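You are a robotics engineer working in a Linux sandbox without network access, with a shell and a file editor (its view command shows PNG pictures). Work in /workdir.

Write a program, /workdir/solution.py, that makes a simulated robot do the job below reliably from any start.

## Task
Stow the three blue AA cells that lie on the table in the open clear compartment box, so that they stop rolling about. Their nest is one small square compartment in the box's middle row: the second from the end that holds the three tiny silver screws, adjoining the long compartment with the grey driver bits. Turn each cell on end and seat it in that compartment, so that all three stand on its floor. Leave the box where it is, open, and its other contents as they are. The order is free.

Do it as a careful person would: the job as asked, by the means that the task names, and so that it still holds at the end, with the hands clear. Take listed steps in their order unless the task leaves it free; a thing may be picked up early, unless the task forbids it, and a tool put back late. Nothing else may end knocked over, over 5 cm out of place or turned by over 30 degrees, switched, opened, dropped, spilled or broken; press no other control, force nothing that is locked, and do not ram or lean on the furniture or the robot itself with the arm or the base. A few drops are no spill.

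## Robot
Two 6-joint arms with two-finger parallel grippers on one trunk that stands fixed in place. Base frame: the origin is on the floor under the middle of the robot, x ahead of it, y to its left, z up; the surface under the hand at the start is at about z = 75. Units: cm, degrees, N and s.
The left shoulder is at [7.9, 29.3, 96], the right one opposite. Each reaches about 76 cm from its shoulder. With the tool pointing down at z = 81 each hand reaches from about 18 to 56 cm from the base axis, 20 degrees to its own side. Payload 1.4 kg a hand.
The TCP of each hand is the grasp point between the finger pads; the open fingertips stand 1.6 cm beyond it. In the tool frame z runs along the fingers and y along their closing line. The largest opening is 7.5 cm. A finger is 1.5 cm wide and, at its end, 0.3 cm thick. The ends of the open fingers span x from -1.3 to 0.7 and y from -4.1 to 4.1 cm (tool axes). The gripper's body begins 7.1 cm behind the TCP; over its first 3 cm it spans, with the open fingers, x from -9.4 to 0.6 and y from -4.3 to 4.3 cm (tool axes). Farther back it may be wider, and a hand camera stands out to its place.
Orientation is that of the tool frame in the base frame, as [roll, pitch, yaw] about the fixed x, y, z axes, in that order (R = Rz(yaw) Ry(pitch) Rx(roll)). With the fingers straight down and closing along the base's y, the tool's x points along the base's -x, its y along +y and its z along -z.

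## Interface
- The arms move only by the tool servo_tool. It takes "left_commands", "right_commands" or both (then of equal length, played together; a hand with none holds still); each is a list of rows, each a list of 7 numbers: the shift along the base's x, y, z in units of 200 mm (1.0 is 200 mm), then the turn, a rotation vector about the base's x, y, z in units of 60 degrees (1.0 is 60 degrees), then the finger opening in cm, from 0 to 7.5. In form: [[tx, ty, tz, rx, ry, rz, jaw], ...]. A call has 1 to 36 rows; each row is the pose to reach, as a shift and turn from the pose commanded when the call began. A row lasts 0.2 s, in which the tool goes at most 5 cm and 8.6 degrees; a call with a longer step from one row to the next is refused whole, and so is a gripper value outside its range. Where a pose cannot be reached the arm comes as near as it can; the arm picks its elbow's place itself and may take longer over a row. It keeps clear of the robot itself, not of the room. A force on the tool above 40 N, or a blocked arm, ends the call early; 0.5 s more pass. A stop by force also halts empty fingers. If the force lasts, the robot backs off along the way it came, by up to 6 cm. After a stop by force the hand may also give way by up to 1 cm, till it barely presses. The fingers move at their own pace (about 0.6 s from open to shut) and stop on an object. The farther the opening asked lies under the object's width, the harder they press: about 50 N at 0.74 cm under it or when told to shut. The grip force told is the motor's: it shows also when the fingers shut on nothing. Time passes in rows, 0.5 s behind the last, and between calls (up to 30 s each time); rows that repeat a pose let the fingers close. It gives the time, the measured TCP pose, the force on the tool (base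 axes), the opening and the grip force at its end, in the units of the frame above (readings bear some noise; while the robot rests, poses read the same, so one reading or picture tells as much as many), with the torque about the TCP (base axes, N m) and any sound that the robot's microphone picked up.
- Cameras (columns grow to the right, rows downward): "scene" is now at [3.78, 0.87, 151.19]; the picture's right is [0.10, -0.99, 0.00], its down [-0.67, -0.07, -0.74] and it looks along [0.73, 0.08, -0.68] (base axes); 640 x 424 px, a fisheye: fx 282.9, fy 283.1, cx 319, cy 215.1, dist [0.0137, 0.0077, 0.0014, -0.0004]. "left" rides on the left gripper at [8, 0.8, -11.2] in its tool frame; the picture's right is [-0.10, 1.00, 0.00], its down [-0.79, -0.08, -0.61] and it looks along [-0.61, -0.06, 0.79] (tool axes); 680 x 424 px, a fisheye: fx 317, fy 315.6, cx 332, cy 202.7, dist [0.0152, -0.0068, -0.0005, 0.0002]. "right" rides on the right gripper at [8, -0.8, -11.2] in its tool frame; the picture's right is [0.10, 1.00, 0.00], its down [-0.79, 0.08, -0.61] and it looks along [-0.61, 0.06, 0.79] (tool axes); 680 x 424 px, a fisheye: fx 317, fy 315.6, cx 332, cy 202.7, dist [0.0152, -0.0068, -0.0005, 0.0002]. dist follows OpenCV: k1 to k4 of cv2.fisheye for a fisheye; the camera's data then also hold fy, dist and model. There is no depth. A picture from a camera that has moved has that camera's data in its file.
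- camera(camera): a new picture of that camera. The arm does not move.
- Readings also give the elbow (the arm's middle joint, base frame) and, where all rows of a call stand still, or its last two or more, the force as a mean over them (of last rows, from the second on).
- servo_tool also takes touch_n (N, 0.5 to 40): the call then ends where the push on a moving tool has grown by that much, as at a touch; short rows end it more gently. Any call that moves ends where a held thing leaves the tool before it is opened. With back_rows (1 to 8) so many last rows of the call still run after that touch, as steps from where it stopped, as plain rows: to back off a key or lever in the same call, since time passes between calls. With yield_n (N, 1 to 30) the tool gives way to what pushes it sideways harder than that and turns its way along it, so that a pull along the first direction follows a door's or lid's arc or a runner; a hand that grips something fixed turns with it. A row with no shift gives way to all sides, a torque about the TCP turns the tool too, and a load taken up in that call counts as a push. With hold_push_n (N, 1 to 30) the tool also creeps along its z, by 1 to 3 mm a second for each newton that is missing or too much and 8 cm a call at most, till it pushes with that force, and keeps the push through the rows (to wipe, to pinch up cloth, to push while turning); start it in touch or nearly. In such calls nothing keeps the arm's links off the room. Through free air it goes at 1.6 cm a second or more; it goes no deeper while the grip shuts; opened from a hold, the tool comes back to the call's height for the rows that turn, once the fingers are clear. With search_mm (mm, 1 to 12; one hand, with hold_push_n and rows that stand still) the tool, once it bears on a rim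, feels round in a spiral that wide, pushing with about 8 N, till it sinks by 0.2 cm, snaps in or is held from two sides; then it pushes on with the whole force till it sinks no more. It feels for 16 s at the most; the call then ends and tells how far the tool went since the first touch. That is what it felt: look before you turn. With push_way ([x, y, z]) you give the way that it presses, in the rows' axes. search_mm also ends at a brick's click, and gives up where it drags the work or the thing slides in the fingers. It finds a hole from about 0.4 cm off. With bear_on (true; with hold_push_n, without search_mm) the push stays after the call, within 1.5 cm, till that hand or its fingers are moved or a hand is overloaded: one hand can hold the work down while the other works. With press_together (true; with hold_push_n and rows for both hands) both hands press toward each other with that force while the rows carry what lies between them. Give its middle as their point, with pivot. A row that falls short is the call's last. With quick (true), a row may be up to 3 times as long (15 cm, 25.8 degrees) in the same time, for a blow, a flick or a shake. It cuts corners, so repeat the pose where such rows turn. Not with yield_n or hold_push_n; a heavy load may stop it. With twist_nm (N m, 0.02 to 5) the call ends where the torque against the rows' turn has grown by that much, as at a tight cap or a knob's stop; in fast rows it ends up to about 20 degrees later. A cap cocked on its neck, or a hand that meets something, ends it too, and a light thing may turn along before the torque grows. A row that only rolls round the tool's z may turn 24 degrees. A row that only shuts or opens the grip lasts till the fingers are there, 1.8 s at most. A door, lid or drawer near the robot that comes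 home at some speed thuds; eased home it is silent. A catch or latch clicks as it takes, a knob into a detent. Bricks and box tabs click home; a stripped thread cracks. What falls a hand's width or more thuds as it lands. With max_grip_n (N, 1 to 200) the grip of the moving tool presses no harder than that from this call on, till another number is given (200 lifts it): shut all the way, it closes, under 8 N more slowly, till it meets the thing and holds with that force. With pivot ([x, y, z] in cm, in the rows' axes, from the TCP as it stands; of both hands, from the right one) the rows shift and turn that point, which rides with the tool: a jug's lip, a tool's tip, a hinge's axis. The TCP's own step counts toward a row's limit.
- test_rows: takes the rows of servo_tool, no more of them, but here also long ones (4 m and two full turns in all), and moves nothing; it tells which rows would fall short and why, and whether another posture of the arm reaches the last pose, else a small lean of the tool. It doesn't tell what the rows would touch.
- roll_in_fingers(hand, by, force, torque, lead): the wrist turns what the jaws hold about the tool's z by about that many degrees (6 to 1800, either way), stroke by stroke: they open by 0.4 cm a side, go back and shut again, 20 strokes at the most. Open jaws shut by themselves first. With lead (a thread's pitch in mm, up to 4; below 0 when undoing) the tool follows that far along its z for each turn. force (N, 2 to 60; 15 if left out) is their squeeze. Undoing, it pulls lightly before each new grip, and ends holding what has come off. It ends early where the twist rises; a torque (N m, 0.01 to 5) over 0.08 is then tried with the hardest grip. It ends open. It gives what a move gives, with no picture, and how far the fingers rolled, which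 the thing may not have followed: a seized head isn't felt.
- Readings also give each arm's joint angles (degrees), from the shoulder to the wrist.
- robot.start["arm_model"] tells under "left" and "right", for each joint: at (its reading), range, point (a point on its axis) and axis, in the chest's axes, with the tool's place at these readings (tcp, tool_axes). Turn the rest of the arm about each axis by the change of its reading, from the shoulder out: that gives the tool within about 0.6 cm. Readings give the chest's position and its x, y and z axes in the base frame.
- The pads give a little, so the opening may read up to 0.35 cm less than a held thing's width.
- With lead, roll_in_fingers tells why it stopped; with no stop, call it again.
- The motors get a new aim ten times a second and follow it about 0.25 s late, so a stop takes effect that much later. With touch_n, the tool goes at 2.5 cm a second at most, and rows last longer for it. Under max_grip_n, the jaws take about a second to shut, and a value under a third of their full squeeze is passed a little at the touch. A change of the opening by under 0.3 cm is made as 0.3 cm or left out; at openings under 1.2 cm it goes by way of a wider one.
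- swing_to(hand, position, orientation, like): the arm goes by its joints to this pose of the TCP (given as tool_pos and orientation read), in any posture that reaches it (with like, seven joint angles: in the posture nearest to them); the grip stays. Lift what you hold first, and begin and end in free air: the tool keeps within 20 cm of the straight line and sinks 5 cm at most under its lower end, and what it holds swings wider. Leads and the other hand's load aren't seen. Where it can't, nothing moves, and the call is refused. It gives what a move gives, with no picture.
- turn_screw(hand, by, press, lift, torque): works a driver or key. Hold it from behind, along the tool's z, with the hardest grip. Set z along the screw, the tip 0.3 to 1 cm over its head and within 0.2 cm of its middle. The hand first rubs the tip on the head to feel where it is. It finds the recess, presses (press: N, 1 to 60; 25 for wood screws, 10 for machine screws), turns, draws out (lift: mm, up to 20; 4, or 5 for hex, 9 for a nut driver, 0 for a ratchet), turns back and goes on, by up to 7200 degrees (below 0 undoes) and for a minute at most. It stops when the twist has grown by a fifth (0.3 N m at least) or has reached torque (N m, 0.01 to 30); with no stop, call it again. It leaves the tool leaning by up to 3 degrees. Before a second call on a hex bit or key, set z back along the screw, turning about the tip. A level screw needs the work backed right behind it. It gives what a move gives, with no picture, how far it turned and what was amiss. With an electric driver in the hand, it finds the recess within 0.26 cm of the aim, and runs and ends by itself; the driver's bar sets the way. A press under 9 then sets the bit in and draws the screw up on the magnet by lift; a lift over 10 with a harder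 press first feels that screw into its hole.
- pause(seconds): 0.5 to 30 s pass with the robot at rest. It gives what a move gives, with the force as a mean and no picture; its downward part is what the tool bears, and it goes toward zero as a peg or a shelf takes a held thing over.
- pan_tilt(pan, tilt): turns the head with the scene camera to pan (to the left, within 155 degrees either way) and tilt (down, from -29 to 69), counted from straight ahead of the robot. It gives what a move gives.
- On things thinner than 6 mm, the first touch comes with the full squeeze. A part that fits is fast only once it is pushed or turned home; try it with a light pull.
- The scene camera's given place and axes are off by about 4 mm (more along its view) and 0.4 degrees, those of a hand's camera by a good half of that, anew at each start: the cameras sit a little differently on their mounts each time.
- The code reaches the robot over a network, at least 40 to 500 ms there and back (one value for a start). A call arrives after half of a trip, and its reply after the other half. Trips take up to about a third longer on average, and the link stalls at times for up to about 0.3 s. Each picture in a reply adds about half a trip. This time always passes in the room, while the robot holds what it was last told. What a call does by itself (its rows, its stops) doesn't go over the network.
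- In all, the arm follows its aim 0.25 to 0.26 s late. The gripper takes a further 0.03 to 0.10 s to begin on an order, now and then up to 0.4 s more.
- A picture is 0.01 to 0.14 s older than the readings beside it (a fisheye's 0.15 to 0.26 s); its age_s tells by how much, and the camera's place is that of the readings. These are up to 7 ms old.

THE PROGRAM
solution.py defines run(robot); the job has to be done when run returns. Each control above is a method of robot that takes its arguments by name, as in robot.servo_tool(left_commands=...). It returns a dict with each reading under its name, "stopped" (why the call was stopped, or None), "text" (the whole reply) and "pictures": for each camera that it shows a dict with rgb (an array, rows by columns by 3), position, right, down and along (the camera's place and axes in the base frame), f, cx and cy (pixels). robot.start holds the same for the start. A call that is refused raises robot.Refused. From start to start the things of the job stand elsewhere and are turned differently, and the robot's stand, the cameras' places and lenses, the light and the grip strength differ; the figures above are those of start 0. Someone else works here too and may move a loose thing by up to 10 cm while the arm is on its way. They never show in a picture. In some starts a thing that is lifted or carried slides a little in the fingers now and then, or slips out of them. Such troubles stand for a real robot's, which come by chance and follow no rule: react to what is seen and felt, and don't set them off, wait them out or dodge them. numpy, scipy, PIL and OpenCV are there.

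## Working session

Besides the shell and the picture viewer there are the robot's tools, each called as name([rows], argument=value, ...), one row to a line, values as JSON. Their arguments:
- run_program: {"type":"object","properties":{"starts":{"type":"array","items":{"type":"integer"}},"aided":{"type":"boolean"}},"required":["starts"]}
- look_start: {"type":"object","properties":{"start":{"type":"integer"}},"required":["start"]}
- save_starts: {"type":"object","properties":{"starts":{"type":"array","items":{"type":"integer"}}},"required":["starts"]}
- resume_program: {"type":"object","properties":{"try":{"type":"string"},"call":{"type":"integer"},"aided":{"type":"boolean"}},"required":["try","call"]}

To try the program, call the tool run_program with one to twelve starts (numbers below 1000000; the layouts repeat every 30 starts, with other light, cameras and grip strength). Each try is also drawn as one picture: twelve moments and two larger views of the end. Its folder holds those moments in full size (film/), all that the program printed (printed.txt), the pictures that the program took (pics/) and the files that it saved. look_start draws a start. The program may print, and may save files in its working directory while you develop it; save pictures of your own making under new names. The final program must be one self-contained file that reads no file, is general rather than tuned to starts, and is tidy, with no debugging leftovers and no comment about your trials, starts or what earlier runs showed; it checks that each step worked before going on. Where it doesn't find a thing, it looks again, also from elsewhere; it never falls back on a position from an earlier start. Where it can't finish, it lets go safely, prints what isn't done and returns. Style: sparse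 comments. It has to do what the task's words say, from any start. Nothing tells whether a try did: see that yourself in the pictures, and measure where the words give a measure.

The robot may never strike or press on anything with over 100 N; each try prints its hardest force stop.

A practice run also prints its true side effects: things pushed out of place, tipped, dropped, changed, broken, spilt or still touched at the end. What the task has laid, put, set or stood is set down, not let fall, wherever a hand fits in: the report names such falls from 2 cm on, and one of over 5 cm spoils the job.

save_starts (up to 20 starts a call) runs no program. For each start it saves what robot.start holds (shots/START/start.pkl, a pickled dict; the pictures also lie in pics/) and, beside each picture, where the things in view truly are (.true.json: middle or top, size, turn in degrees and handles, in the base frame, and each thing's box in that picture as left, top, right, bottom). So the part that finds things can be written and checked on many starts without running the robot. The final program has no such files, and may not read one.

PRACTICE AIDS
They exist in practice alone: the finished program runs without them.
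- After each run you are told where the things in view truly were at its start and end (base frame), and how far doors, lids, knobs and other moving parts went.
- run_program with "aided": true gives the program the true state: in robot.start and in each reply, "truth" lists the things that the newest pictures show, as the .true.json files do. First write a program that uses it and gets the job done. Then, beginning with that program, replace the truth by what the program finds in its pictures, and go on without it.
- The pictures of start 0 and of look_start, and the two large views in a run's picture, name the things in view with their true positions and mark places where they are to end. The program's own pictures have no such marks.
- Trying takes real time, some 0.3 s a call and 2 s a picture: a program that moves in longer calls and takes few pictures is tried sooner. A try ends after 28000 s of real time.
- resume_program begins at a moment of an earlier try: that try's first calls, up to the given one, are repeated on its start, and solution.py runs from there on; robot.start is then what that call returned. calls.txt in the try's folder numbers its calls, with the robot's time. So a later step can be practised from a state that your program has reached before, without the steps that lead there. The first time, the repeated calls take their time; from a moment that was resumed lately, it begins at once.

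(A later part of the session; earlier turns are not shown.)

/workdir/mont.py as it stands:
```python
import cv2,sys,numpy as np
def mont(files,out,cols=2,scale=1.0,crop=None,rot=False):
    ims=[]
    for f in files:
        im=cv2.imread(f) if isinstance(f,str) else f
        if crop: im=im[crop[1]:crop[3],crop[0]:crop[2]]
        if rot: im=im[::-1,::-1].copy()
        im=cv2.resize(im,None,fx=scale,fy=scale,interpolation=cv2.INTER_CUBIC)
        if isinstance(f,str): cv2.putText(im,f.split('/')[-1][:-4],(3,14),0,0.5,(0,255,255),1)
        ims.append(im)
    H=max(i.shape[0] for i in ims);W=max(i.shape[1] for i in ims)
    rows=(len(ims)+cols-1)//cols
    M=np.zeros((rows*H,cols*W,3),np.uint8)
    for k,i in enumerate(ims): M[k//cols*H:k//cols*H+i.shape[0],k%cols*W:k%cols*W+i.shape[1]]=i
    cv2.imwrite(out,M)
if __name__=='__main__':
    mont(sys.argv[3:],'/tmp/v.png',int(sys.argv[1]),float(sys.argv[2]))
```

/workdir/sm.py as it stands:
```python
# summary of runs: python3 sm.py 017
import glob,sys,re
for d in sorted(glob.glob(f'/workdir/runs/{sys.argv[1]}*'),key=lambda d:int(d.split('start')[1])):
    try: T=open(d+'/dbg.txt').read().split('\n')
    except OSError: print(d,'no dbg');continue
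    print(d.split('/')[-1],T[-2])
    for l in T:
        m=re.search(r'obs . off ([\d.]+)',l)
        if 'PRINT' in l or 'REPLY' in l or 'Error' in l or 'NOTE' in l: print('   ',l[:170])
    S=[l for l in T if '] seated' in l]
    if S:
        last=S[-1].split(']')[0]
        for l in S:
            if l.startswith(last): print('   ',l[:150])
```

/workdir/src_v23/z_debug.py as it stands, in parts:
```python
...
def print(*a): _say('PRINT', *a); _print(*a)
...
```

run_program(starts=[130,131,132,133,134,135,136,137,138,139], aided=true)

```text
start 130: the program ran to its end; ended at 557 s after 302 calls; force stops 0; side effects: none; picture: runs/024_start130/film.png
truly, at the start (base frame, cm): aa battery middle [37.2, 29.5, 75.7], turned -52.0 degrees; spare compartment top [43.0, -6.6, 75.2], turned 90.0 degrees; aa battery middle [28.3, -20.8, 75.7], turned 81.0 degrees; aa battery middle [44.3, 27.1, 75.7], turned 152.0 degrees; black screw middle [35.0, -2.2, 75.5], turned 44.0 degrees; bit holder middle [35.9, -5.1, 75.6], turned 88.0 degrees; steel bolt middle [35.8, 0.7, 75.4], turned 96.0 degrees; steel bolt middle [35.5, 1.1, 75.4], turned -83.0 degrees; cross driver bit middle [37.1, -6.4, 75.5], turned -92.0 degrees; flat driver bit middle [37.1, -7.4, 75.5], turned -90.0 degrees; steel bolt middle [35.7, 2.2, 75.4], turned 94.0 degrees; black screw middle [37.4, -0.7, 75.5], turned 83.0 degrees; short screw middle [35.6, -11.8, 75.4], turned 141.0 degrees; brass bolt middle [36.1, 2.8, 75.4], turned -88.0 degrees; short screw middle [36.8, -10.6, 75.4], turned -82.0 degrees; steel bolt middle [35.8, 3.7, 75.4], turned 89.0 degrees
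truly, at the end (base frame, cm): aa battery middle [43.3, -5.4, 77.7], turned 164.0 degrees; spare compartment top [43.0, -6.6, 75.2], turned 90.0 degrees; aa battery middle [41.8, -7.4, 77.7], turned 164.0 degrees; aa battery middle [44.0, -7.5, 77.7], turned 164.0 degrees; rudder middle [58.4, 60.7, 90.6], turned to 0.0 degrees (shut 0.0, open 25.0); elevator middle [59.1, 60.9, 84.2], turned to -0.0 degrees (shut 0.0, open 25.0); pliers middle [60.8, -41.7, 75.8], turned -118.0 degrees; nylon wing screw middle [35.7, 7.8, 75.5], turned -90.0 degrees; nylon wing screw middle [35.5, 6.9, 75.5], turned 90.0 degrees; flat driver bit middle [37.1, -7.4, 75.5], turned -90.0 degrees; nylon wing screw middle [35.7, 6.0, 75.5], turned -90.0 degrees; nylon wing screw middle [35.5, 5.1, 75.5], turned 90.0 degrees; cross driver bit middle [37.1, -6.4, 75.5], turned -92.0 degrees; tail wheel middle [60.8, 60.6, 76.3], turned to -0.0 degrees (shut 0.0, open 360.0); bit holder middle [36.0, -5.1, 75.6], turned 88.0 degrees
truly, parts that move: rudder turns from 0 (shut) to 25 (open) degrees: 0 at the start, 0 to 0 on the way, 0 at the end; elevator turns from 0 (shut) to 25 (open) degrees: -0 at the start, -0 to -0 on the way, -0 at the end; tail wheel turns from 0 (shut) to 360 (open) degrees: -0 at the start, -0 to -0 on the way, -0 at the end
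seated 3

start 131: the program ran to its end; ended at 507 s after 296 calls; force stops 0; side effects: none; picture: runs/024_start131/film.png
truly, at the start (base frame, cm): aa battery middle [56.4, 20.7, 75.7], turned 1.0 degrees; spare compartment top [52.9, -11.6, 75.2], turned 90.0 degrees; aa battery middle [55.6, -25.1, 75.7], turned -85.0 degrees; aa battery middle [42.8, 10.9, 75.7], turned -2.0 degrees; bit holder middle [45.9, -10.1, 75.6], turned 88.0 degrees; flat driver bit middle [47.1, -12.4, 75.5], turned -90.0 degrees; cross driver bit middle [47.1, -11.4, 75.5], turned -92.0 degrees; compartment box middle [51.8, -5.0, 76.9], turned 90.0 degrees; nylon wing screw middle [45.7, 2.8, 75.5], turned -90.0 degrees; servo lead hank middle [59.6, -15.2, 76.7], turned 90.0 degrees; servo lead hank middle [59.6, -8.9, 76.4], turned 90.0 degrees; servo lead hank middle [59.6, -1.0, 76.4], turned 90.0 degrees; rudder middle [68.4, 55.7, 90.6], turned to 0.0 degrees (shut 0.0, open 25.0)
truly, at the end (base frame, cm): aa battery middle [52.7, -10.4, 77.7], turned 164.0 degrees; spare compartment top [53.0, -11.6, 75.2], turned 90.0 degrees; aa battery middle [52.0, -12.4, 77.7], turned 164.0 degrees; aa battery middle [54.2, -12.5, 77.7], turned 164.0 degrees; flat driver bit middle [47.1, -12.4, 75.5], turned -90.0 degrees; cross driver bit middle [47.1, -11.4, 75.5], turned -92.0 degrees; bit holder middle [46.0, -10.1, 75.6], turned 88.0 degrees; rudder middle [68.4, 55.7, 90.6], turned to 0.0 degrees (shut 0.0, open 25.0)
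truly, parts that move: rudder turns from 0 (shut) to 25 (open) degrees: 0 at the start, 0 to 0 on the way, 0 at the end; compartment box lid turns from 0 (shut) to 181 (open) degrees: 181 at the start, 181 to 181 on the way, 181 at the end; servo tester power button slides from 0 (shut) to 2 (open) mm: -0 at the start, -0 to -0 on the way, -0 at the end; elevator turns from 0 (shut) to 25 (open) degrees: -0 at the start, -0 to -0 on the way, -0 at the end
seated 3

start 132: the program ran to its end; ended at 535 s after 290 calls; force stops 0; side effects: none; picture: runs/024_start132/film.png
truly, at the start (base frame, cm): aa battery middle [56.6, 15.7, 75.7], turned -168.0 degrees; spare compartment top [52.9, -11.6, 75.2], turned 90.0 degrees; aa battery middle [59.7, -34.1, 75.7], turned 112.0 degrees; aa battery middle [41.6, 14.3, 75.7], turned 95.0 degrees; flat driver bit middle [47.1, -12.4, 75.5], turned -90.0 degrees; bit holder middle [45.9, -10.1, 75.6], turned 88.0 degrees; cross driver bit middle [47.1, -11.4, 75.5], turned -92.0 degrees; steel bolt middle [45.5, -3.9, 75.4], turned -83.0 degrees; steel bolt middle [45.7, -2.8, 75.4], turned 94.0 degrees; steel bolt middle [45.8, -1.3, 75.4], turned 89.0 degrees; compartment box middle [51.8, -5.0, 76.9], turned 90.0 degrees; nylon wing screw middle [45.5, 0.1, 75.5], turned 90.0 degrees; nylon wing screw middle [45.7, 1.0, 75.5], turned -90.0 degrees; servo lead hank middle [59.6, -15.2, 76.7], turned 90.0 degrees; nylon wing screw middle [45.5, 1.9, 75.5], turned 90.0 degrees; nylon wing screw middle [45.7, 2.8, 75.5], turned -90.0 degrees
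truly, at the end (base frame, cm): aa battery middle [52.9, -10.5, 77.7], turned 164.0 degrees; spare compartment top [53.0, -11.6, 75.2], turned 90.0 degrees; aa battery middle [52.2, -12.6, 77.7], turned 164.0 degrees; aa battery middle [54.0, -12.7, 77.7], turned 164.0 degrees; flat driver bit middle [47.1, -12.4, 75.5], turned -90.0 degrees; cross driver bit middle [47.1, -11.4, 75.5], turned -92.0 degrees; bit holder middle [46.0, -10.1, 75.6], turned 88.0 degrees; rudder middle [68.4, 55.7, 90.6], turned to 0.0 degrees (shut 0.0, open 25.0); elevator middle [69.1, 55.9, 84.2], turned to -0.0 degrees (shut 0.0, open 25.0)
truly, parts that move: rudder turns from 0 (shut) to 25 (open) degrees: 0 at the start, 0 to 0 on the way, 0 at the end; servo tester power button slides from 0 (shut) to 2 (open) mm: -0 at the start, -0 to -0 on the way, -0 at the end; kitchen scale tare button slides from 0 (shut) to 2 (open) mm: -0 at the start, -0 to -0 on the way, -0 at the end; servo tester knob turns from -120 (shut) to 120 (open) degrees: -120 at the start, -120 to -120 on the way, -120 at the end; compartment box lid turns from 0 (shut) to 181 (open) degrees: 181 at the start, 181 to 181 on the way, 181 at the end; left box catch turns from 0 (shut) to 80 (open) degrees: 80 at the start, 80 to 80 on the way, 80 at the end; elevator turns from 0 (shut) to 25 (open) degrees: -0 at the start, -0 to -0 on the way, -0 at the end
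seated 3

start 133: the program ran to its end; ended at 475 s after 295 calls; force stops 0; side effects: none; picture: runs/024_start133/film.png
truly, at the start (base frame, cm): aa battery middle [45.2, 31.7, 75.7], turned -7.0 degrees; spare compartment top [48.0, -6.6, 75.2], turned 90.0 degrees; aa battery middle [53.9, -29.0, 75.7], turned 128.0 degrees; aa battery middle [34.0, 19.8, 75.7], turned -135.0 degrees; bit holder middle [40.9, -5.1, 75.6], turned 88.0 degrees; flat driver bit middle [42.1, -7.4, 75.5], turned -90.0 degrees; cross driver bit middle [42.1, -6.4, 75.5], turned -92.0 degrees; black screw middle [40.0, -2.2, 75.5], turned 44.0 degrees; steel bolt middle [40.8, 0.7, 75.4], turned 96.0 degrees; black screw middle [42.4, -0.7, 75.5], turned 83.0 degrees; steel bolt middle [40.5, 1.1, 75.4], turned -83.0 degrees; steel bolt middle [40.7, 2.2, 75.4], turned 94.0 degrees; brass bolt middle [41.1, 2.8, 75.4], turned -88.0 degrees; steel bolt middle [40.8, 3.7, 75.4], turned 89.0 degrees; compartment box middle [46.8, 0.0, 76.9], turned 90.0 degrees; nylon wing screw middle [40.5, 5.1, 75.5], turned 90.0 degrees
truly, at the end (base frame, cm): aa battery middle [48.1, -5.5, 77.7], turned 164.0 degrees; spare compartment top [48.0, -6.6, 75.2], turned 90.0 degrees; aa battery middle [47.0, -7.5, 77.7], turned 164.0 degrees; aa battery middle [49.1, -7.5, 77.7], turned 164.0 degrees; hex nut middle [39.6, 11.6, 75.4], turned 130.0 degrees; hex nut middle [41.2, 12.0, 75.4], turned 176.0 degrees; short screw middle [40.6, -11.8, 75.4], turned 141.0 degrees; hex nut middle [39.6, 9.9, 75.4], turned 107.0 degrees; short screw middle [42.7, -11.5, 75.4], turned -6.0 degrees; hex nut middle [41.2, 10.3, 75.4], turned 153.0 degrees; short screw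 middle [41.8, -10.6, 75.4], turned -82.0 degrees; rudder middle [63.4, 60.7, 90.6], turned to 0.0 degrees (shut 0.0, open 25.0); nylon wing screw middle [40.7, 7.8, 75.5], turned -90.0 degrees; pliers middle [65.8, -41.7, 75.8], turned -118.0 degrees; nylon wing screw middle [40.5, 6.9, 75.5], turned 90.0 degrees; elevator middle [64.1, 60.9, 84.2], turned to -0.0 degrees (shut 0.0, open 25.0)
truly, parts that move: rudder turns from 0 (shut) to 25 (open) degrees: 0 at the start, 0 to 0 on the way, 0 at the end; elevator turns from 0 (shut) to 25 (open) degrees: -0 at the start, -0 to -0 on the way, -0 at the end; servo tester power button slides from 0 (shut) to 2 (open) mm: -0 at the start, -0 to -0 on the way, -0 at the end; kitchen scale tare button slides from 0 (shut) to 2 (open) mm: -0 at the start, -0 to -0 on the way, -0 at the end; compartment box lid turns from 0 (shut) to 181 (open) degrees: 181 at the start, 181 to 181 on the way, 181 at the end; left box catch turns from 0 (shut) to 80 (open) degrees: 80 at the start, 80 to 80 on the way, 80 at the end; servo tester knob turns from -120 (shut) to 120 (open) degrees: -120 at the start, -120 to -120 on the way, -120 at the end
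seated 3

start 134: the program ran to its end; ended at 489 s after 288 calls; force stops 0; side effects: none; picture: runs/024_start134/film.png
truly, at the start (base frame, cm): aa battery middle [39.7, 24.5, 75.7], turned 103.0 degrees; spare compartment top [47.9, -16.6, 75.2], turned 90.0 degrees; aa battery middle [44.5, -37.0, 75.7], turned 135.0 degrees; aa battery middle [34.1, 23.0, 75.7], turned 23.0 degrees; bit holder middle [40.9, -15.1, 75.6], turned 88.0 degrees; nylon wing screw middle [40.7, -2.2, 75.5], turned -90.0 degrees; flat driver bit middle [42.1, -17.4, 75.5], turned -90.0 degrees; cross driver bit middle [42.1, -16.4, 75.5], turned -92.0 degrees; nylon wing screw middle [40.5, -3.1, 75.5], turned 90.0 degrees; steel bolt middle [40.8, -9.3, 75.4], turned 96.0 degrees; steel bolt middle [40.5, -8.9, 75.4], turned -83.0 degrees; black screw middle [42.4, -10.7, 75.5], turned 83.0 degrees; steel bolt middle [40.7, -7.8, 75.4], turned 94.0 degrees; nylon wing screw middle [40.7, -4.0, 75.5], turned -90.0 degrees; brass bolt middle [41.1, -7.2, 75.4], turned -88.0 degrees; steel bolt middle [40.8, -6.3, 75.4], turned 89.0 degrees
truly, at the end (base frame, cm): aa battery middle [48.1, -15.8, 77.7], turned 164.0 degrees; spare compartment top [48.0, -16.6, 75.2], turned 90.0 degrees; aa battery middle [46.9, -17.5, 77.7], turned 164.0 degrees; aa battery middle [49.0, -17.7, 77.7], turned 164.0 degrees; flat driver bit middle [42.1, -17.4, 75.5], turned -90.0 degrees; cross driver bit middle [42.1, -16.4, 75.5], turned -92.0 degrees; bit holder middle [41.0, -15.1, 75.6], turned 88.0 degrees; rudder middle [63.4, 50.7, 90.6], turned to 0.0 degrees (shut 0.0, open 25.0); elevator middle [64.1, 50.9, 84.2], turned to -0.0 degrees (shut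 0.0, open 25.0); servo lead hank middle [54.6, -20.2, 76.7], turned 90.0 degrees; steel bolt middle [40.8, -9.3, 75.4], turned 96.0 degrees; steel bolt middle [40.5, -8.9, 75.4], turned -83.0 degrees; steel bolt middle [40.7, -7.8, 75.4], turned 94.0 degrees; compartment box middle [46.8, -10.0, 76.9], turned 90.0 degrees; pliers middle [65.8, -51.7, 75.8], turned -118.0 degrees
truly, parts that move: rudder turns from 0 (shut) to 25 (open) degrees: 0 at the start, 0 to 0 on the way, 0 at the end; elevator turns from 0 (shut) to 25 (open) degrees: -0 at the start, -0 to -0 on the way, -0 at the end; compartment box lid turns from 0 (shut) to 181 (open) degrees: 181 at the start, 181 to 181 on the way, 181 at the end; left box catch turns from 0 (shut) to 80 (open) degrees: 80 at the start, 80 to 80 on the way, 80 at the end
seated 3

start 135: the program ran to its end; ended at 485 s after 289 calls; force stops 0; side effects: none; picture: runs/024_start135/film.png
truly, at the start (base frame, cm): aa battery middle [31.9, 11.4, 75.7], turned 130.0 degrees; spare compartment top [47.9, -11.6, 75.2], turned 90.0 degrees; aa battery middle [58.0, -31.7, 75.7], turned 92.0 degrees; aa battery middle [50.4, 13.6, 75.7], turned 156.0 degrees; nylon wing screw middle [40.5, 1.9, 75.5], turned 90.0 degrees; nylon wing screw middle [40.7, 2.8, 75.5], turned -90.0 degrees; nylon wing screw middle [40.7, 1.0, 75.5], turned -90.0 degrees; nylon wing screw middle [40.5, 0.1, 75.5], turned 90.0 degrees; steel bolt middle [40.8, -1.3, 75.4], turned 89.0 degrees; steel bolt middle [40.7, -2.8, 75.4], turned 94.0 degrees; steel bolt middle [40.5, -3.9, 75.4], turned -83.0 degrees; steel bolt middle [40.8, -4.3, 75.4], turned 96.0 degrees; compartment box middle [46.8, -5.0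, 76.9], turned 90.0 degrees; bit holder middle [40.9, -10.1, 75.6], turned 88.0 degrees; flat driver bit middle [42.1, -12.4, 75.5], turned -90.0 degrees; cross driver bit middle [42.1, -11.4, 75.5], turned -92.0 degrees
truly, at the end (base frame, cm): aa battery middle [49.1, -12.6, 77.7], turned 164.0 degrees; spare compartment top [48.0, -11.6, 75.2], turned 90.0 degrees; aa battery middle [47.2, -12.2, 77.7], turned 164.0 degrees; aa battery middle [47.8, -10.6, 77.7], turned 127.0 degrees; short screw middle [40.6, -16.8, 75.4], turned 141.0 degrees; short screw middle [42.7, -16.5, 75.4], turned -6.0 degrees; short screw middle [41.8, -15.6, 75.4], turned -82.0 degrees; rudder middle [63.4, 55.7, 90.6], turned to 0.0 degrees (shut 0.0, open 25.0); flat driver bit middle [42.1, -12.4, 75.5], turned -90.0 degrees; cross driver bit middle [42.1, -11.4, 75.5], turned -92.0 degrees; elevator middle [64.1, 55.9, 84.2], turned to -0.0 degrees (shut 0.0, open 25.0); bit holder middle [41.0, -10.1, 75.6], turned 88.0 degrees; black screw middle [40.0, -7.2, 75.5], turned 44.0 degrees; hex nut middle [39.6, 6.6, 75.4], turned 130.0 degrees; servo lead hank middle [54.6, -15.2, 76.7], turned 90.0 degrees; hex nut middle [41.2, 7.0, 75.4], turned 176.0 degrees
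truly, parts that move: rudder turns from 0 (shut) to 25 (open) degrees: 0 at the start, 0 to 0 on the way, 0 at the end; elevator turns from 0 (shut) to 25 (open) degrees: -0 at the start, -0 to -0 on the way, -0 at the end; kitchen scale tare button slides from 0 (shut) to 2 (open) mm: -0 at the start, -0 to -0 on the way, -0 at the end; servo tester power button slides from 0 (shut) to 2 (open) mm: -0 at the start, -0 to -0 on the way, -0 at the end; compartment box lid turns from 0 (shut) to 181 (open) degrees: 181 at the start, 181 to 181 on the way, 181 at the end; servo tester knob turns from -120 (shut) to 120 (open) degrees: -120 at the start, -120 to -120 on the way, -120 at the end; left box catch turns from 0 (shut) to 80 (open) degrees: 80 at the start, 80 to 80 on the way, 80 at the end
seated 3

start 136: the program ran to its end; ended at 522 s after 297 calls; force stops 1, the hardest at 40 N; side effects: none; picture: runs/024_start136/film.png
truly, at the start (base frame, cm): aa battery middle [43.2, 8.3, 75.7], turned -112.0 degrees; spare compartment top [47.9, -16.6, 75.2], turned 90.0 degrees; aa battery middle [52.6, -42.8, 75.7], turned 43.0 degrees; aa battery middle [42.8, 15.6, 75.7], turned -134.0 degrees; rudder middle [63.4, 50.7, 90.6], turned to 0.0 degrees (shut 0.0, open 25.0); bit holder middle [40.9, -15.1, 75.6], turned 88.0 degrees; flat driver bit middle [42.1, -17.4, 75.5], turned -90.0 degrees; cross driver bit middle [42.1, -16.4, 75.5], turned -92.0 degrees; elevator middle [64.1, 50.9, 84.2], turned to -0.0 degrees (shut 0.0, open 25.0); black screw middle [42.4, -10.7, 75.5], turned 83.0 degrees; steel bolt middle [40.8, -9.3, 75.4], turned 96.0 degrees; steel bolt middle [40.5, -8.9, 75.4], turned -83.0 degrees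; steel bolt middle [40.7, -7.8, 75.4], turned 94.0 degrees; steel bolt middle [40.8, -6.3, 75.4], turned 89.0 degrees; compartment box middle [46.8, -10.0, 76.9], turned 90.0 degrees; nylon wing screw middle [40.5, -4.9, 75.5], turned 90.0 degrees
truly, at the end (base frame, cm): aa battery middle [49.0, -17.6, 77.7], turned 164.0 degrees; spare compartment top [48.0, -16.6, 75.2], turned 90.0 degrees; aa battery middle [47.0, -17.4, 77.7], turned 164.0 degrees; aa battery middle [48.2, -15.5, 77.7], turned 164.0 degrees; flat driver bit middle [42.1, -17.4, 75.5], turned -90.0 degrees; cross driver bit middle [42.1, -16.4, 75.5], turned -92.0 degrees; bit holder middle [41.0, -15.1, 75.6], turned 88.0 degrees; rudder middle [63.4, 50.7, 90.6], turned to 0.0 degrees (shut 0.0, open 25.0); elevator middle [64.1, 50.9, 84.2], turned to -0.0 degrees (shut 0.0, open 25.0); servo lead hank middle [54.6, -20.2, 76.7], turned 90.0 degrees; black screw middle [42.5, -10.7, 75.5], turned 83.0 degrees; steel bolt middle [40.8, -9.3, 75.4], turned 96.0 degrees; steel bolt middle [40.5, -8.9, 75.4], turned -83.0 degrees; steel bolt middle [40.7, -7.8, 75.4], turned 94.0 degrees; compartment box middle [46.8, -10.0, 76.9], turned 90.0 degrees; brass bolt middle [41.1, -7.2, 75.4], turned -88.0 degrees
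truly, parts that move: rudder turns from 0 (shut) to 25 (open) degrees: 0 at the start, 0 to 0 on the way, 0 at the end; elevator turns from 0 (shut) to 25 (open) degrees: -0 at the start, -0 to -0 on the way, -0 at the end; servo tester power button slides from 0 (shut) to 2 (open) mm: -0 at the start, -0 to -0 on the way, -0 at the end; servo tester knob turns from -120 (shut) to 120 (open) degrees: -120 at the start, -120 to -120 on the way, -120 at the end; kitchen scale tare button slides from 0 (shut) to 2 (open) mm: -0 at the start, -0 to -0 on the way, -0 at the end
Setback: the right arm stopped: stopped in row 5 (right hand): the force on the tool passed its limit at 40 N (the readings are from after the stop); the commanded pose is now the measured one
seated 3

start 137: the program ran to its end; ended at 553 s after 295 calls; force stops 0; side effects: none; picture: runs/024_start137/film.png
truly, at the start (base frame, cm): aa battery middle [43.0, 29.0, 75.7], turned -171.0 degrees; spare compartment top [42.9, -11.6, 75.2], turned 90.0 degrees; aa battery middle [52.0, -21.8, 75.7], turned -29.0 degrees; aa battery middle [34.9, 26.4, 75.7], turned -179.0 degrees; bit holder middle [35.9, -10.1, 75.6], turned 88.0 degrees; cross driver bit middle [37.1, -11.4, 75.5], turned -92.0 degrees; flat driver bit middle [37.1, -12.4, 75.5], turned -90.0 degrees; black screw middle [37.4, -5.7, 75.5], turned 83.0 degrees; steel bolt middle [35.8, -4.3, 75.4], turned 96.0 degrees; steel bolt middle [35.5, -3.9, 75.4], turned -83.0 degrees; steel bolt middle [35.7, -2.8, 75.4], turned 94.0 degrees; brass bolt middle [36.1, -2.2, 75.4], turned -88.0 degrees; steel bolt middle [35.8, -1.3, 75.4], turned 89.0 degrees; compartment box middle [41.8, -5.0, 76.9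], turned 90.0 degrees; nylon wing screw middle [35.5, 0.1, 75.5], turned 90.0 degrees; nylon wing screw middle [35.7, 1.0, 75.5], turned -90.0 degrees
truly, at the end (base frame, cm): aa battery middle [43.0, -10.7, 77.7], turned 164.0 degrees; spare compartment top [43.0, -11.6, 75.2], turned 90.0 degrees; aa battery middle [41.9, -12.4, 77.7], turned 164.0 degrees; aa battery middle [44.2, -12.6, 77.7], turned 164.0 degrees; rudder middle [58.4, 55.7, 90.6], turned to 0.0 degrees (shut 0.0, open 25.0); elevator middle [59.1, 55.9, 84.2], turned to -0.0 degrees (shut 0.0, open 25.0); flat driver bit middle [37.1, -12.4, 75.5], turned -90.0 degrees; pliers middle [60.8, -46.7, 75.8], turned -118.0 degrees; cross driver bit middle [37.1, -11.4, 75.5], turned -92.0 degrees; bit holder middle [35.9, -10.1, 75.6], turned 88.0 degrees; tail wheel middle [60.8, 55.6, 76.3], turned to -0.0 degrees (shut 0.0, open 360.0); servo lead hank middle [49.6, -15.2, 76.7], turned 90.0 degrees; nylon wing screw middle [35.7, 2.8, 75.5], turned -90.0 degrees; cross screwdriver middle [70.5, 30.6, 75.7], turned 120.0 degrees
truly, parts that move: rudder turns from 0 (shut) to 25 (open) degrees: 0 at the start, 0 to 0 on the way, 0 at the end; elevator turns from 0 (shut) to 25 (open) degrees: -0 at the start, -0 to -0 on the way, -0 at the end; tail wheel turns from 0 (shut) to 360 (open) degrees: -0 at the start, -0 to -0 on the way, -0 at the end; compartment box lid turns from 0 (shut) to 181 (open) degrees: 181 at the start, 181 to 181 on the way, 181 at the end; left box catch turns from 0 (shut) to 80 (open) degrees: 80 at the start, 80 to 80 on the way, 80 at the end; kitchen scale tare button slides from 0 (shut) to 2 (open) mm: -0 at the start, -0 to -0 on the way, -0 at the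 end
seated 3

start 138: the program ran to its end; ended at 486 s after 295 calls; force stops 0; side effects: none; picture: runs/024_start138/film.png
truly, at the start (base frame, cm): aa battery middle [51.6, 15.0, 75.7], turned -67.0 degrees; spare compartment top [52.9, -16.6, 75.2], turned 90.0 degrees; aa battery middle [48.8, -26.4, 75.7], turned 178.0 degrees; aa battery middle [41.4, 9.6, 75.7], turned -39.0 degrees; bit holder middle [45.9, -15.1, 75.6], turned 88.0 degrees; flat driver bit middle [47.1, -17.4, 75.5], turned -90.0 degrees; cross driver bit middle [47.1, -16.4, 75.5], turned -92.0 degrees; black screw middle [47.4, -10.7, 75.5], turned 83.0 degrees; steel bolt middle [45.8, -9.3, 75.4], turned 96.0 degrees; steel bolt middle [45.5, -8.9, 75.4], turned -83.0 degrees; steel bolt middle [45.7, -7.8, 75.4], turned 94.0 degrees; brass bolt middle [46.1, -7.2, 75.4], turned -88.0 degrees; steel bolt middle [45.8, -6.3, 75.4], turned 89.0 degrees; compartment box middle [51.8, -10.0, 76.9], turned 90.0 degrees; nylon wing screw middle [45.5, -4.9, 75.5], turned 90.0 degrees; nylon wing screw middle [45.7, -4.0, 75.5], turned -90.0 degrees
truly, at the end (base frame, cm): aa battery middle [52.9, -15.7, 77.7], turned 164.0 degrees; spare compartment top [53.0, -16.6, 75.2], turned 90.0 degrees; aa battery middle [51.9, -17.5, 77.7], turned 164.0 degrees; flat driver bit middle [47.1, -17.4, 75.5], turned -90.0 degrees; cross driver bit middle [47.1, -16.4, 75.5], turned -92.0 degrees; bit holder middle [46.0, -15.1, 75.6], turned 88.0 degrees; rudder middle [68.4, 50.7, 90.6], turned to 0.0 degrees (shut 0.0, open 25.0); steel bolt middle [45.8, -9.3, 75.4], turned 96.0 degrees; elevator middle [69.1, 50.9, 84.2], turned to -0.0 degrees (shut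 0.0, open 25.0); servo lead hank middle [59.6, -20.2, 76.7], turned 90.0 degrees
truly, parts that move: rudder turns from 0 (shut) to 25 (open) degrees: 0 at the start, 0 to 0 on the way, 0 at the end; elevator turns from 0 (shut) to 25 (open) degrees: -0 at the start, -0 to -0 on the way, -0 at the end; compartment box lid turns from 0 (shut) to 181 (open) degrees: 181 at the start, 181 to 181 on the way, 181 at the end
seated 3

start 139: the program ran to its end; ended at 470 s after 293 calls; force stops 0; side effects: none; picture: runs/024_start139/film.png
truly, at the start (base frame, cm): aa battery middle [50.1, 29.9, 75.7], turned -71.0 degrees; spare compartment top [48.0, -6.6, 75.2], turned 90.0 degrees; aa battery middle [36.3, -22.8, 75.7], turned 7.0 degrees; aa battery middle [42.6, 32.0, 75.7], turned -2.0 degrees; bit holder middle [40.9, -5.1, 75.6], turned 88.0 degrees; steel bolt middle [40.8, 0.7, 75.4], turned 96.0 degrees; steel bolt middle [40.5, 1.1, 75.4], turned -83.0 degrees; steel bolt middle [40.7, 2.2, 75.4], turned 94.0 degrees; steel bolt middle [40.8, 3.7, 75.4], turned 89.0 degrees; cross driver bit middle [42.1, -6.4, 75.5], turned -92.0 degrees; nylon wing screw middle [40.5, 5.1, 75.5], turned 90.0 degrees; flat driver bit middle [42.1, -7.4, 75.5], turned -90.0 degrees; nylon wing screw middle [40.5, 6.9, 75.5], turned 90.0 degrees; nylon wing screw middle [40.7, 6.0, 75.5], turned -90.0 degrees; nylon wing screw middle [40.7, 7.8, 75.5], turned -90.0 degrees; compartment box middle [46.8, 0.0, 76.9], turned 90.0 degrees
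truly, at the end (base frame, cm): aa battery middle [49.2, -7.5, 77.7], turned 164.0 degrees; spare compartment top [48.0, -6.7, 75.2], turned 90.0 degrees; aa battery middle [47.1, -7.2, 77.7], turned 164.0 degrees; aa battery middle [47.9, -5.4, 77.7], turned 164.0 degrees; hex nut middle [39.7, 11.6, 75.4], turned 130.0 degrees; hex nut middle [41.3, 12.0, 75.4], turned 176.0 degrees; rudder middle [63.4, 60.7, 90.6], turned to 0.0 degrees (shut 0.0, open 25.0); hex nut middle [39.7, 9.9, 75.4], turned 107.0 degrees; hex nut middle [41.3, 10.3, 75.4], turned 153.0 degrees; short screw middle [42.8, -11.5, 75.4], turned -6.0 degrees; short screw middle [41.8, -10.6, 75.4], turned -82.0 degrees; nylon wing screw middle [40.8, 7.8, 75.5], turned -90.0 degrees; elevator middle [64.1, 60.9, 84.2], turned to -0.0 degrees (shut 0.0, open 25.0); nylon wing screw middle [40.6, 6.9, 75.5], turned 90.0 degrees; pliers middle [65.8, -41.7, 75.8], turned -118.0 degrees; nylon wing screw middle [40.8, 6.0, 75.5], turned -90.0 degrees
truly, parts that move: rudder turns from 0 (shut) to 25 (open) degrees: 0 at the start, 0 to 0 on the way, 0 at the end; elevator turns from 0 (shut) to 25 (open) degrees: -0 at the start, -0 to -0 on the way, -0 at the end
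seated 3
```

```bash
cd /workdir && python3 sm.py 024; grep -n -B14 -A8 "PRINT" runs/024_start136/dbg.txt | cut -c1-200
```

```text
024_start130 [302 557s] end cpu 28
    [299 546s] seated [ 0.34  1.21 77.62] lean 2+ dir -113 score 0.84 err [ 0.04  0.09 -0.08] yaw 164.0 tilt 90
    [299 546s] seated [ 1.02 -0.95 77.63] lean 2+ dir 179 score 0.80 err [ 0.02  0.03 -0.07] yaw 164.0 tilt 90
    [299 546s] seated [-1.19 -0.92 77.61] lean 1+ dir 60 score 0.75 err [ 0.01 -0.04 -0.09] yaw 164.0 tilt 90
024_start131 [296 507s] end cpu 28
    [294 498s] seated [-0.33  1.14 77.62] lean 2+ dir -145 score 0.83 err [-0.03  0.02 -0.08] yaw 164.0 tilt 90
    [294 498s] seated [-0.95 -0.89 77.63] lean 2+ dir -114 score 0.81 err [ 0.05 -0.01 -0.07] yaw 164.0 tilt 90
    [294 498s] seated [ 1.25 -0.99 77.62] lean 2+ dir -168 score 0.79 err [ 0.05 -0.01 -0.08] yaw 164.0 tilt 90
024_start132 [290 535s] end cpu 28
    [288 525s] seated [-0.08  1.11 77.63] lean 2+ dir -112 score 0.82 err [ 0.02  0.09 -0.07] yaw 164.0 tilt 90
    [288 525s] seated [-0.8  -1.08 77.61] lean 1+ dir 95 score 0.79 err [-0.    0.   -0.09] yaw 164.0 tilt 90
    [288 525s] seated [ 0.91 -1.23 77.66] lean 6+ dir 43 score 0.73 err [-0.09 -0.05 -0.04] yaw 164.0 tilt 90
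024_start133 [295 475s] end cpu 27
    [292 465s] seated [ 0.16  1.04 77.62] lean 2+ dir -138 score 0.85 err [ 0.06  0.02 -0.08] yaw 164.0 tilt 90
    [292 465s] seated [ 1.13 -0.94 77.62] lean 2+ dir -137 score 0.77 err [ 0.03  0.04 -0.08] yaw 164.0 tilt 90
    [292 465s] seated [-1.04 -0.89 77.61] lean 1+ dir 167 score 0.76 err [-0.04  0.09 -0.09] yaw 164.0 tilt 90
024_start134 [288 489s] end cpu 27
    [285 479s] seated [ 0.09  0.85 77.62] lean 2+ dir -147 score 0.84 err [-0.01  0.13 -0.08] yaw 164.0 tilt 90
    [285 479s] seated [-1.05 -0.98 77.61] lean 1+ dir -59 score 0.77 err [ 0.05 -0.   -0.09] yaw 164.0 tilt 90
    [285 479s] seated [ 1.07 -1.06 77.61] lean 0+ dir -115 score 0.73 err [ 0.07  0.12 -0.09] yaw 164.0 tilt 90
024_start135 [289 484s] end cpu 28
    [286 474s] seated [-0.16  0.93 77.63] lean 2+ dir 153 score 0.73 err [ 0.04  0.01 -0.07] yaw 127.0 tilt 90
    [286 474s] seated [-0.81 -0.67 77.61] lean 0+ dir -80 score 0.69 err [-0.01  0.01 -0.09] yaw 164.0 tilt 90
    [286 474s] seated [ 1.11 -1.07 77.63] lean 3+ dir -175 score 0.67 err [ 0.01  0.01 -0.07] yaw 164.0 tilt 90
024_start136 [297 522s] end cpu 27
    [127 238s] REPLY stopped in row 5 (right hand): the force on the tool passed its limit at 40 N (the readings are from after the stop); the commanded pose is now the measu
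    [127 238s] PRINT Setback: the right arm stopped: stopped in row 5 (right hand): the force on the tool passed its limit at 40 N (the readings are from after the stop); the
    [294 513s] seated [ 0.31  0.99 77.62] lean 2+ dir 145 score 0.83 err [ 0.11 -0.03 -0.08] yaw 164.0 tilt 90
    [294 513s] seated [-0.89 -0.93 77.61] lean 1+ dir 77 score 0.73 err [ 0.11 -0.05 -0.09] yaw 164.0 tilt 90
    [294 513s] seated [ 0.95 -1.07 77.62] lean 2+ dir 131 score 0.72 err [-0.05  0.01 -0.08] yaw 164.0 tilt 90
024_start137 [295 553s] end cpu 29
    [292 542s] seated [ 0.04  0.79 77.68] lean 2+ dir 169 score 0.81 err [ 0.04 -0.03 -0.02] yaw 164.0 tilt 90
    [292 542s] seated [ 1.26 -0.95 77.64] lean 2+ dir -118 score 0.80 err [ 0.06  0.13 -0.06] yaw 164.0 tilt 90
    [292 542s] seated [-1.1  -0.92 77.66] lean 1+ dir -61 score 0.77 err [ 0.   -0.04 -0.04] yaw 164.0 tilt 90
024_start138 [295 485s] end cpu 27
    [292 476s] seated [-0.05  0.92 77.61] lean 1+ dir -118 score 0.80 err [ 0.05  0.1  -0.09] yaw 164.0 tilt 90
    [292 476s] seated [-1.14 -0.94 77.66] lean 1+ dir 66 score 0.78 err [-0.04  0.04 -0.04] yaw 164.0 tilt 90
    [292 476s] seated [ 1.07 -1.05 77.62] lean 2+ dir -140 score 0.73 err [ 0.07  0.03 -0.08] yaw 164.0 tilt 90
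024_start139 [293 470s] end cpu 27
    [290 460s] seated [ 1.23 -1.   77.62] lean 2+ dir 167 score 0.81 err [ 0.03 -0.02 -0.08] yaw 164.0 tilt 90
    [290 460s] seated [-0.07  1.2  77.68] lean 3+ dir -153 score 0.79 err [ 0.03  0.08 -0.02] yaw 164.0 tilt 90
    [290 460s] seated [-0.93 -0.61 77.62] lean 2+ dir -108 score 0.77 err [-0.03  0.07 -0.08] yaw 164.0 tilt 90
28-[88 150s] survey [ 46.84 -10.12   0.  ] 0.5 [array([-3.32, 17.8 ]), array([-3.83, 25.04])]
29-[98 175s] cal left [0.85 0.86 0.93 0.72 0.89] [-0.58 -0.11  0.63] 2
30-[100 181s]   fix 0.77 [-0.18 -0.12  0.04] [0.16 0.03 0.1 ]
31-[100 181s] obs l off 10.6 loc [-3.52 18.11 75.67] yaw -111 lean 90 mis 0.10 ev 1.9 err [ 0.08 -0.19 -0.03] yaw -112.0 tilt 0
32-[102 188s]   fix 0.47 [0. 0. 0.] [0. 0. 0.]
33-[102 188s] obs l off 0.3 loc [-3.55 18.32 75.61] yaw -112 lean 90 mis 0.06 ev 3.8 err [ 0.05  0.02 -0.09] yaw -112.0 tilt 0
34-[105 193s] grip 0 1.29 tip [-3.86 17.58 75.13]
35-[107 204s] carry l [-12.72   4.1   76.92] yaw -150 tilt 0
36-[114 212s] down [ 0.22 -0.13 -0.03]
37-[115 213s] grip 4.5 4.49 tip [-11.96   4.23  75.38]
38-[121 227s]   fix 0.86 [ 0.1  -0.05  0.05] [-0.43  0.06 -0.13]
39-[121 227s] obs r off 0.5 loc [-12.49   4.28  75.7 ] yaw 30 lean 90 mis 0.09 ev 4.2 err [ 0.11  0.08 -0.  ] yaw 30.0 tilt 9
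40-[123 232s]   fix 0.78 [-0.14 -0.03 -0.03] [ 0.33 -0.14  0.17]
41-[127 238s] REPLY stopped in row 5 (right hand): the force on the tool passed its limit at 40 N (the readings are from after the stop); the commanded pose is now the measured one []
42:[127 238s] PRINT Setback: the right arm stopped: stopped in row 5 (right hand): the force on the tool passed its limit at 40 N (the readings are from after the stop); the commanded pose is now the 
43-[133 246s] survey [ 46.84 -10.12   0.  ] 0.5 [array([-12.06,   4.47]), array([-4.07, 25.13])]
44-[135 252s]   fix 0.84 [0.12 0.03 0.07] [-0.26  0.14 -0.1 ]
45-[135 252s] obs r off 0.6 loc [-12.48   4.26  75.7 ] yaw 30 lean 90 mis 0.09 ev 0.7 err [ 0.12  0.06 -0.  ] yaw 30.0 tilt 9
46-[137 255s]   fix 0.92 [ 0.05 -0.22 -0.  ] [ 0.11 -0.22  0.14]
47-[137 255s] obs r off 0.0 loc [-12.48   4.26  75.69] yaw 30 lean 90 mis 0.09 ev 2.7 err [ 0.12  0.06 -0.01] yaw 30.0 tilt 9
48-[139 260s]   fix 0.77 [-0.17  0.22  0.09] [0.24 0.26 0.09]
49-[145 268s] grip 0 1.29 tip [-13.21   3.98  75.12]
50-[147 280s] carry r [ -0.01 -20.51  78.93] yaw -90 tilt -47
```

```bash
cd /workdir && sed -n 120,132p runs/024_start136/calls.txt | cut -c1-300; cat calls.py; ls runs/024_start136 runs/024_start136/film; cat show.py
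```

```text
120 227.3 s servo_tool
121 227.5 s camera
122 231.7 s servo_tool
123 232.0 s camera
124 233.6 s servo_tool
125 234.5 s servo_tool
126 235.5 s servo_tool
127 237.5 s servo_tool
128 239.3 s servo_tool
129 242.8 s servo_tool
130 243.7 s swing_to
131 245.1 s pan_tilt
132 246.4 s pause
import pickle,sys,glob,numpy as np
np.set_printoptions(suppress=True,precision=1,linewidth=200)
C=pickle.load(open(glob.glob(f'/workdir/runs/{sys.argv[1]}*/log.pkl')[0],'rb'))['calls']
for n,name,k,cmd,mot,(p,R),o in C:
    if int(sys.argv[2])<=n<=int(sys.argv[3]): print(n,name[0],k,'cmd',cmd,'cmd-mot',cmd-mot,'p',p.round(2),o)
runs/024_start136:
calls.txt
dbg.txt
film
film.png
log.pkl
pics
printed.txt
solution.py

runs/024_start136/film:
00_0s.png
01_22s.png
02_60s.png
03_85s.png
04_112s.png
05_147s.png
06_181s.png
07_232s.png
08_276s.png
09_345s.png
10_423s.png
11_522s.png
# show.py RUN idx... : overlay fitted cells on logged pictures
import pickle,sys
exec(open('/workdir/clean.py').read())
from mont import mont
def load(run): 
    import glob
    return pickle.load(open(glob.glob(f'/workdir/runs/{run}*/log.pkl')[0],'rb'))['log']
def view_of(e):
    pic=dict(e['pic']);pic['rgb']=cv2.imdecode(pic['rgb'],1);v=View(pic)
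    if 'p' in e: v.p,v.R=e['p'],e['R']
    return v
def draw(e,zoom=1,crop=None,box=False):
    v=view_of(e);im=v.rgb.astype(np.uint8)
    if crop: x0,y0,x1,y1=crop
    else: x0,y0,x1,y1=0,0,*v.size
    im=cv2.resize(im[y0:y1,x0:x1],None,fx=zoom,fy=zoom,interpolation=cv2.INTER_CUBIC)
    def pt(P): return tuple(np.round((v.project(P)+.5-[x0,y0])*zoom-.5).astype(int).tolist())
    for p,a in e.get('cells',[]):
        u=unit(np.cross(a,[.3,.2,1]));w=np.cross(a,u)
        for s,col in((HALF,(255,0,0)),(-HALF,(0,255,0))):
            for t in np.arange(0,6.28,.3): cv2.circle(im,pt(p+s*a+RADIUS*(np.cos(t)*u+np.sin(t)*w)),0 if zoom<2 else 1,col,-1)
    if box and 'box' in e:
        for P in Box(*e['box']['p'][:2],e['box']['yaw']).rims()[0]: cv2.circle(im,pt(P),0,(255,0,255),-1)
    cv2.putText(im,'%d %s'%(e['n'],e['cam']),(4,16),0,.55,(255,0,0),2)
    return im
if __name__=='__main__':
    import argparse
    ap=argparse.ArgumentParser();ap.add_argument('run');ap.add_argument('n',type=int,nargs='*');ap.add_argument('-z',type=float,default=1);ap.add_argument('-c',type=int,nargs=4);ap.add_argument('-b',action='store_true');ap.add_argument('-k',type=int,default=2)
    a=ap.parse_args();L=load(a.run)
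    if not a.n: print([(e['n'],e['cam'][0]) for e in L]);sys.exit()
    ims=[draw(e,a.z,a.c,a.b) for e in L if e['n'] in a.n]
    h=max(i.shape[0] for i in ims);w=max(i.shape[1] for i in ims);k=min(a.k,len(ims));out=np.zeros((-(-len(ims)//k)*h,k*w,3),np.uint8)
    for j,i in enumerate(ims): out[j//k*h:j//k*h+i.shape[0],j%k*w:j%k*w+i.shape[1]]=i
    cv2.imwrite('/tmp/v.png',out[...,::-1])
```

```bash
cd /workdir && python3 calls.py 024_start136 120 146; python3 show.py 024_start136 121 123 139 -k 2
```

```text
120 r 17 cmd [ 40.6  25.9 102.3  43.   88.2  -0.7] cmd-mot [ 0.3  0.1  0.1 -0.4  0.2  0.2] p [32.8 -6.5 85. ] 7.51
122 r 15 cmd [ 43.7  15.9 143.9 -20.6  98.3   9.7] cmd-mot [ 0.2  0.4  0.5 -0.7  0.2  0.2] p [33.  -6.8 80.1] 3.6
124 r 3 cmd [ 43.7  19.6 144.2 -24.1  98.7   8.9] cmd-mot [ 0.1  0.5  0.  -0.1  0.2 -0.5] p [32.8 -6.9 78.6] 3.6
125 r 1 cmd [ 43.7  19.6 143.4 -23.6  97.7   8.9] cmd-mot [ 0.2  0.5 -0.5  0.1  0.  -0.4] p [32.8 -6.7 78.7] 3.6
126 r 1 cmd [ 43.7  18.2 143.3 -23.6  98.7   8.9] cmd-mot [ 0.1 -0.4 -0.4 -0.   0.4 -0.2] p [33.  -6.7 79. ] 3.6
128 r 5 cmd [ 42.7  -1.8 134.3   5.8  97.9   8.4] cmd-mot [ 0.1 -0.6 -0.4  0.4  0.1  0.1] p [33.  -7.  89.1] 3.6
129 r 14 cmd [-25.4   3.6 103.9  74.7  89.1 -26.9] cmd-mot [-0.5  0.2 -0.7  0.5 -0.5 -0.8] p [ 27.1 -41.9  96.7] 7.51
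134 r 17 cmd [40.8 27.7 99.6 43.9 87.9 -0.9] cmd-mot [ 0.   0.4 -0.4 -0.4  0.1 -0. ] p [33.1 -5.9 85. ] 7.51
136 r 11 cmd [ 41.   24.7 102.6  46.1  80.7 -45.9] cmd-mot [ 0.1 -0.8  0.4 -0.  -0.4 -0.5] p [33.5 -7.  85.1] 7.51
138 r 16 cmd [ 43.9  16.1 143.3 -20.1  98.    9.2] cmd-mot [ 0.2  0.5  0.5 -0.8  0.1  0.3] p [33.  -6.8 80.2] 3.6
140 r 3 cmd [ 42.9  19.7 144.1 -24.4  98.    8.2] cmd-mot [-0.3  0.5  0.3 -0.6  0.2 -0.5] p [32.9 -6.7 78.7] 3.6
141 r 5 cmd [ 42.8  25.1 144.5 -30.3  98.    8.2] cmd-mot [-0.3  0.7  0.3 -0.9  0.1 -0.5] p [32.9 -6.8 76.7] 3.6
142 r 1 cmd [ 43.7  25.2 144.5 -30.7  98.    8.2] cmd-mot [ 0.2  0.9  0.  -1.  -0.2 -0.3] p [33.  -6.9 76.7] 3.6
143 r 1 cmd [ 43.7  25.3 144.  -30.9  97.3   8.2] cmd-mot [ 0.2  0.8 -0.2 -0.6 -0.4  0. ] p [33.2 -6.6 76.8] 3.6
144 r 1 cmd [ 43.7  25.3 144.6 -29.8  97.3   9. ] cmd-mot [ 0.1  0.6  0.4  0.5 -0.4  0.3] p [33.  -6.6 76.7] 3.6
145 r 2 cmd [ 43.7  25.3 144.6 -29.8  97.3   9. ] cmd-mot [ 0.2  0.6  0.4  0.5 -0.3  0.3] p [33.  -6.6 76.7] 1.29
```

View /tmp/v.png

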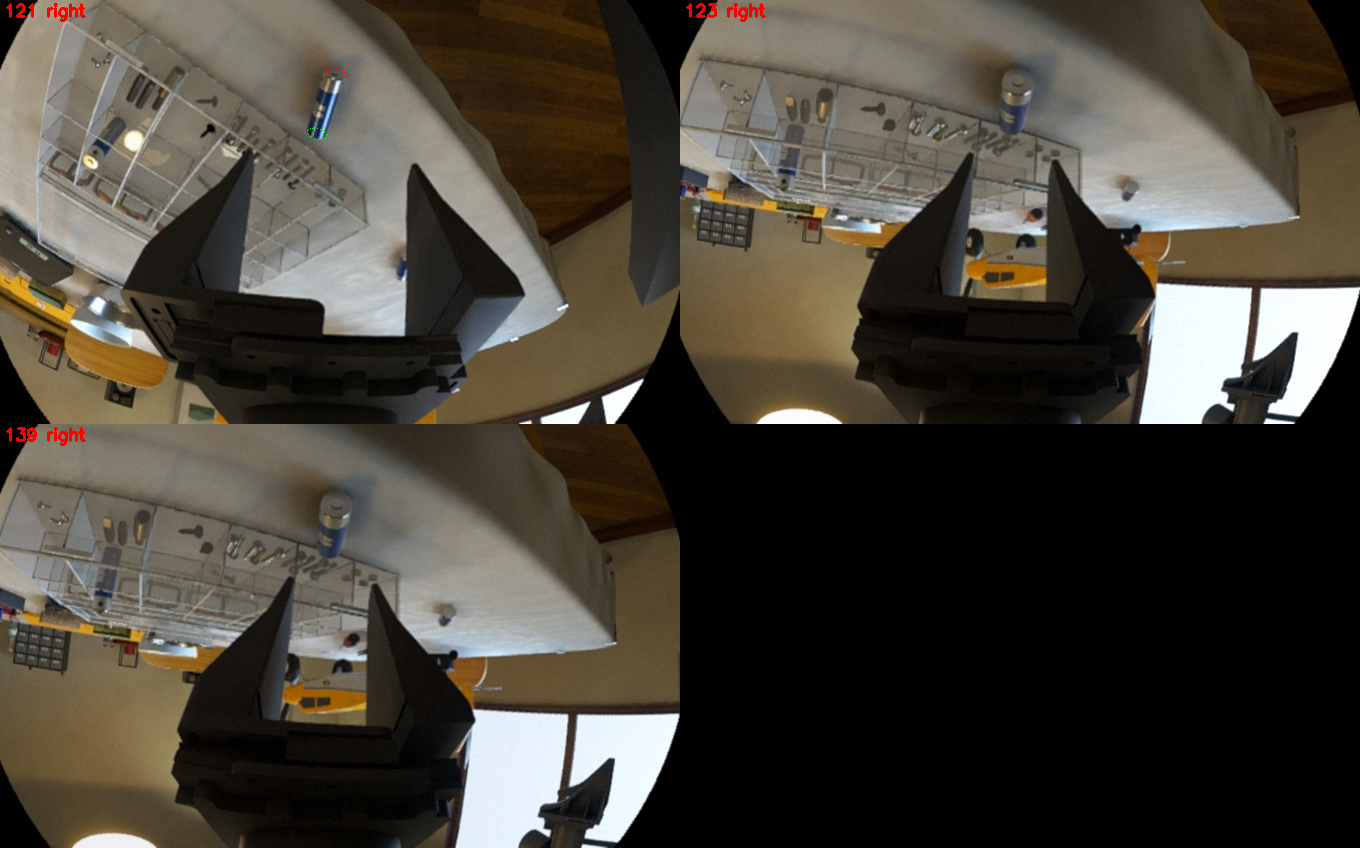

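```bash
cd /workdir && cat > solution.py <<'E'
import numpy as np
def run(robot):
    def show(r): print(r['right_tool_pos'], r['right_wrist_force'], r['right_wrist_torque'], r['right_joint angles'], r.get('stopped'))
    show(robot.start)
    show(robot.pause(seconds=1))
    for i in range(7):
        r = robot.servo_tool(right_commands=[[0,0,-0.45/20,0,0,0,3.6]])
        show(r)
        if r['stopped']: break
    robot.camera(camera='right')
    robot.camera(camera='scene')
E
```

```text
(no output)
```

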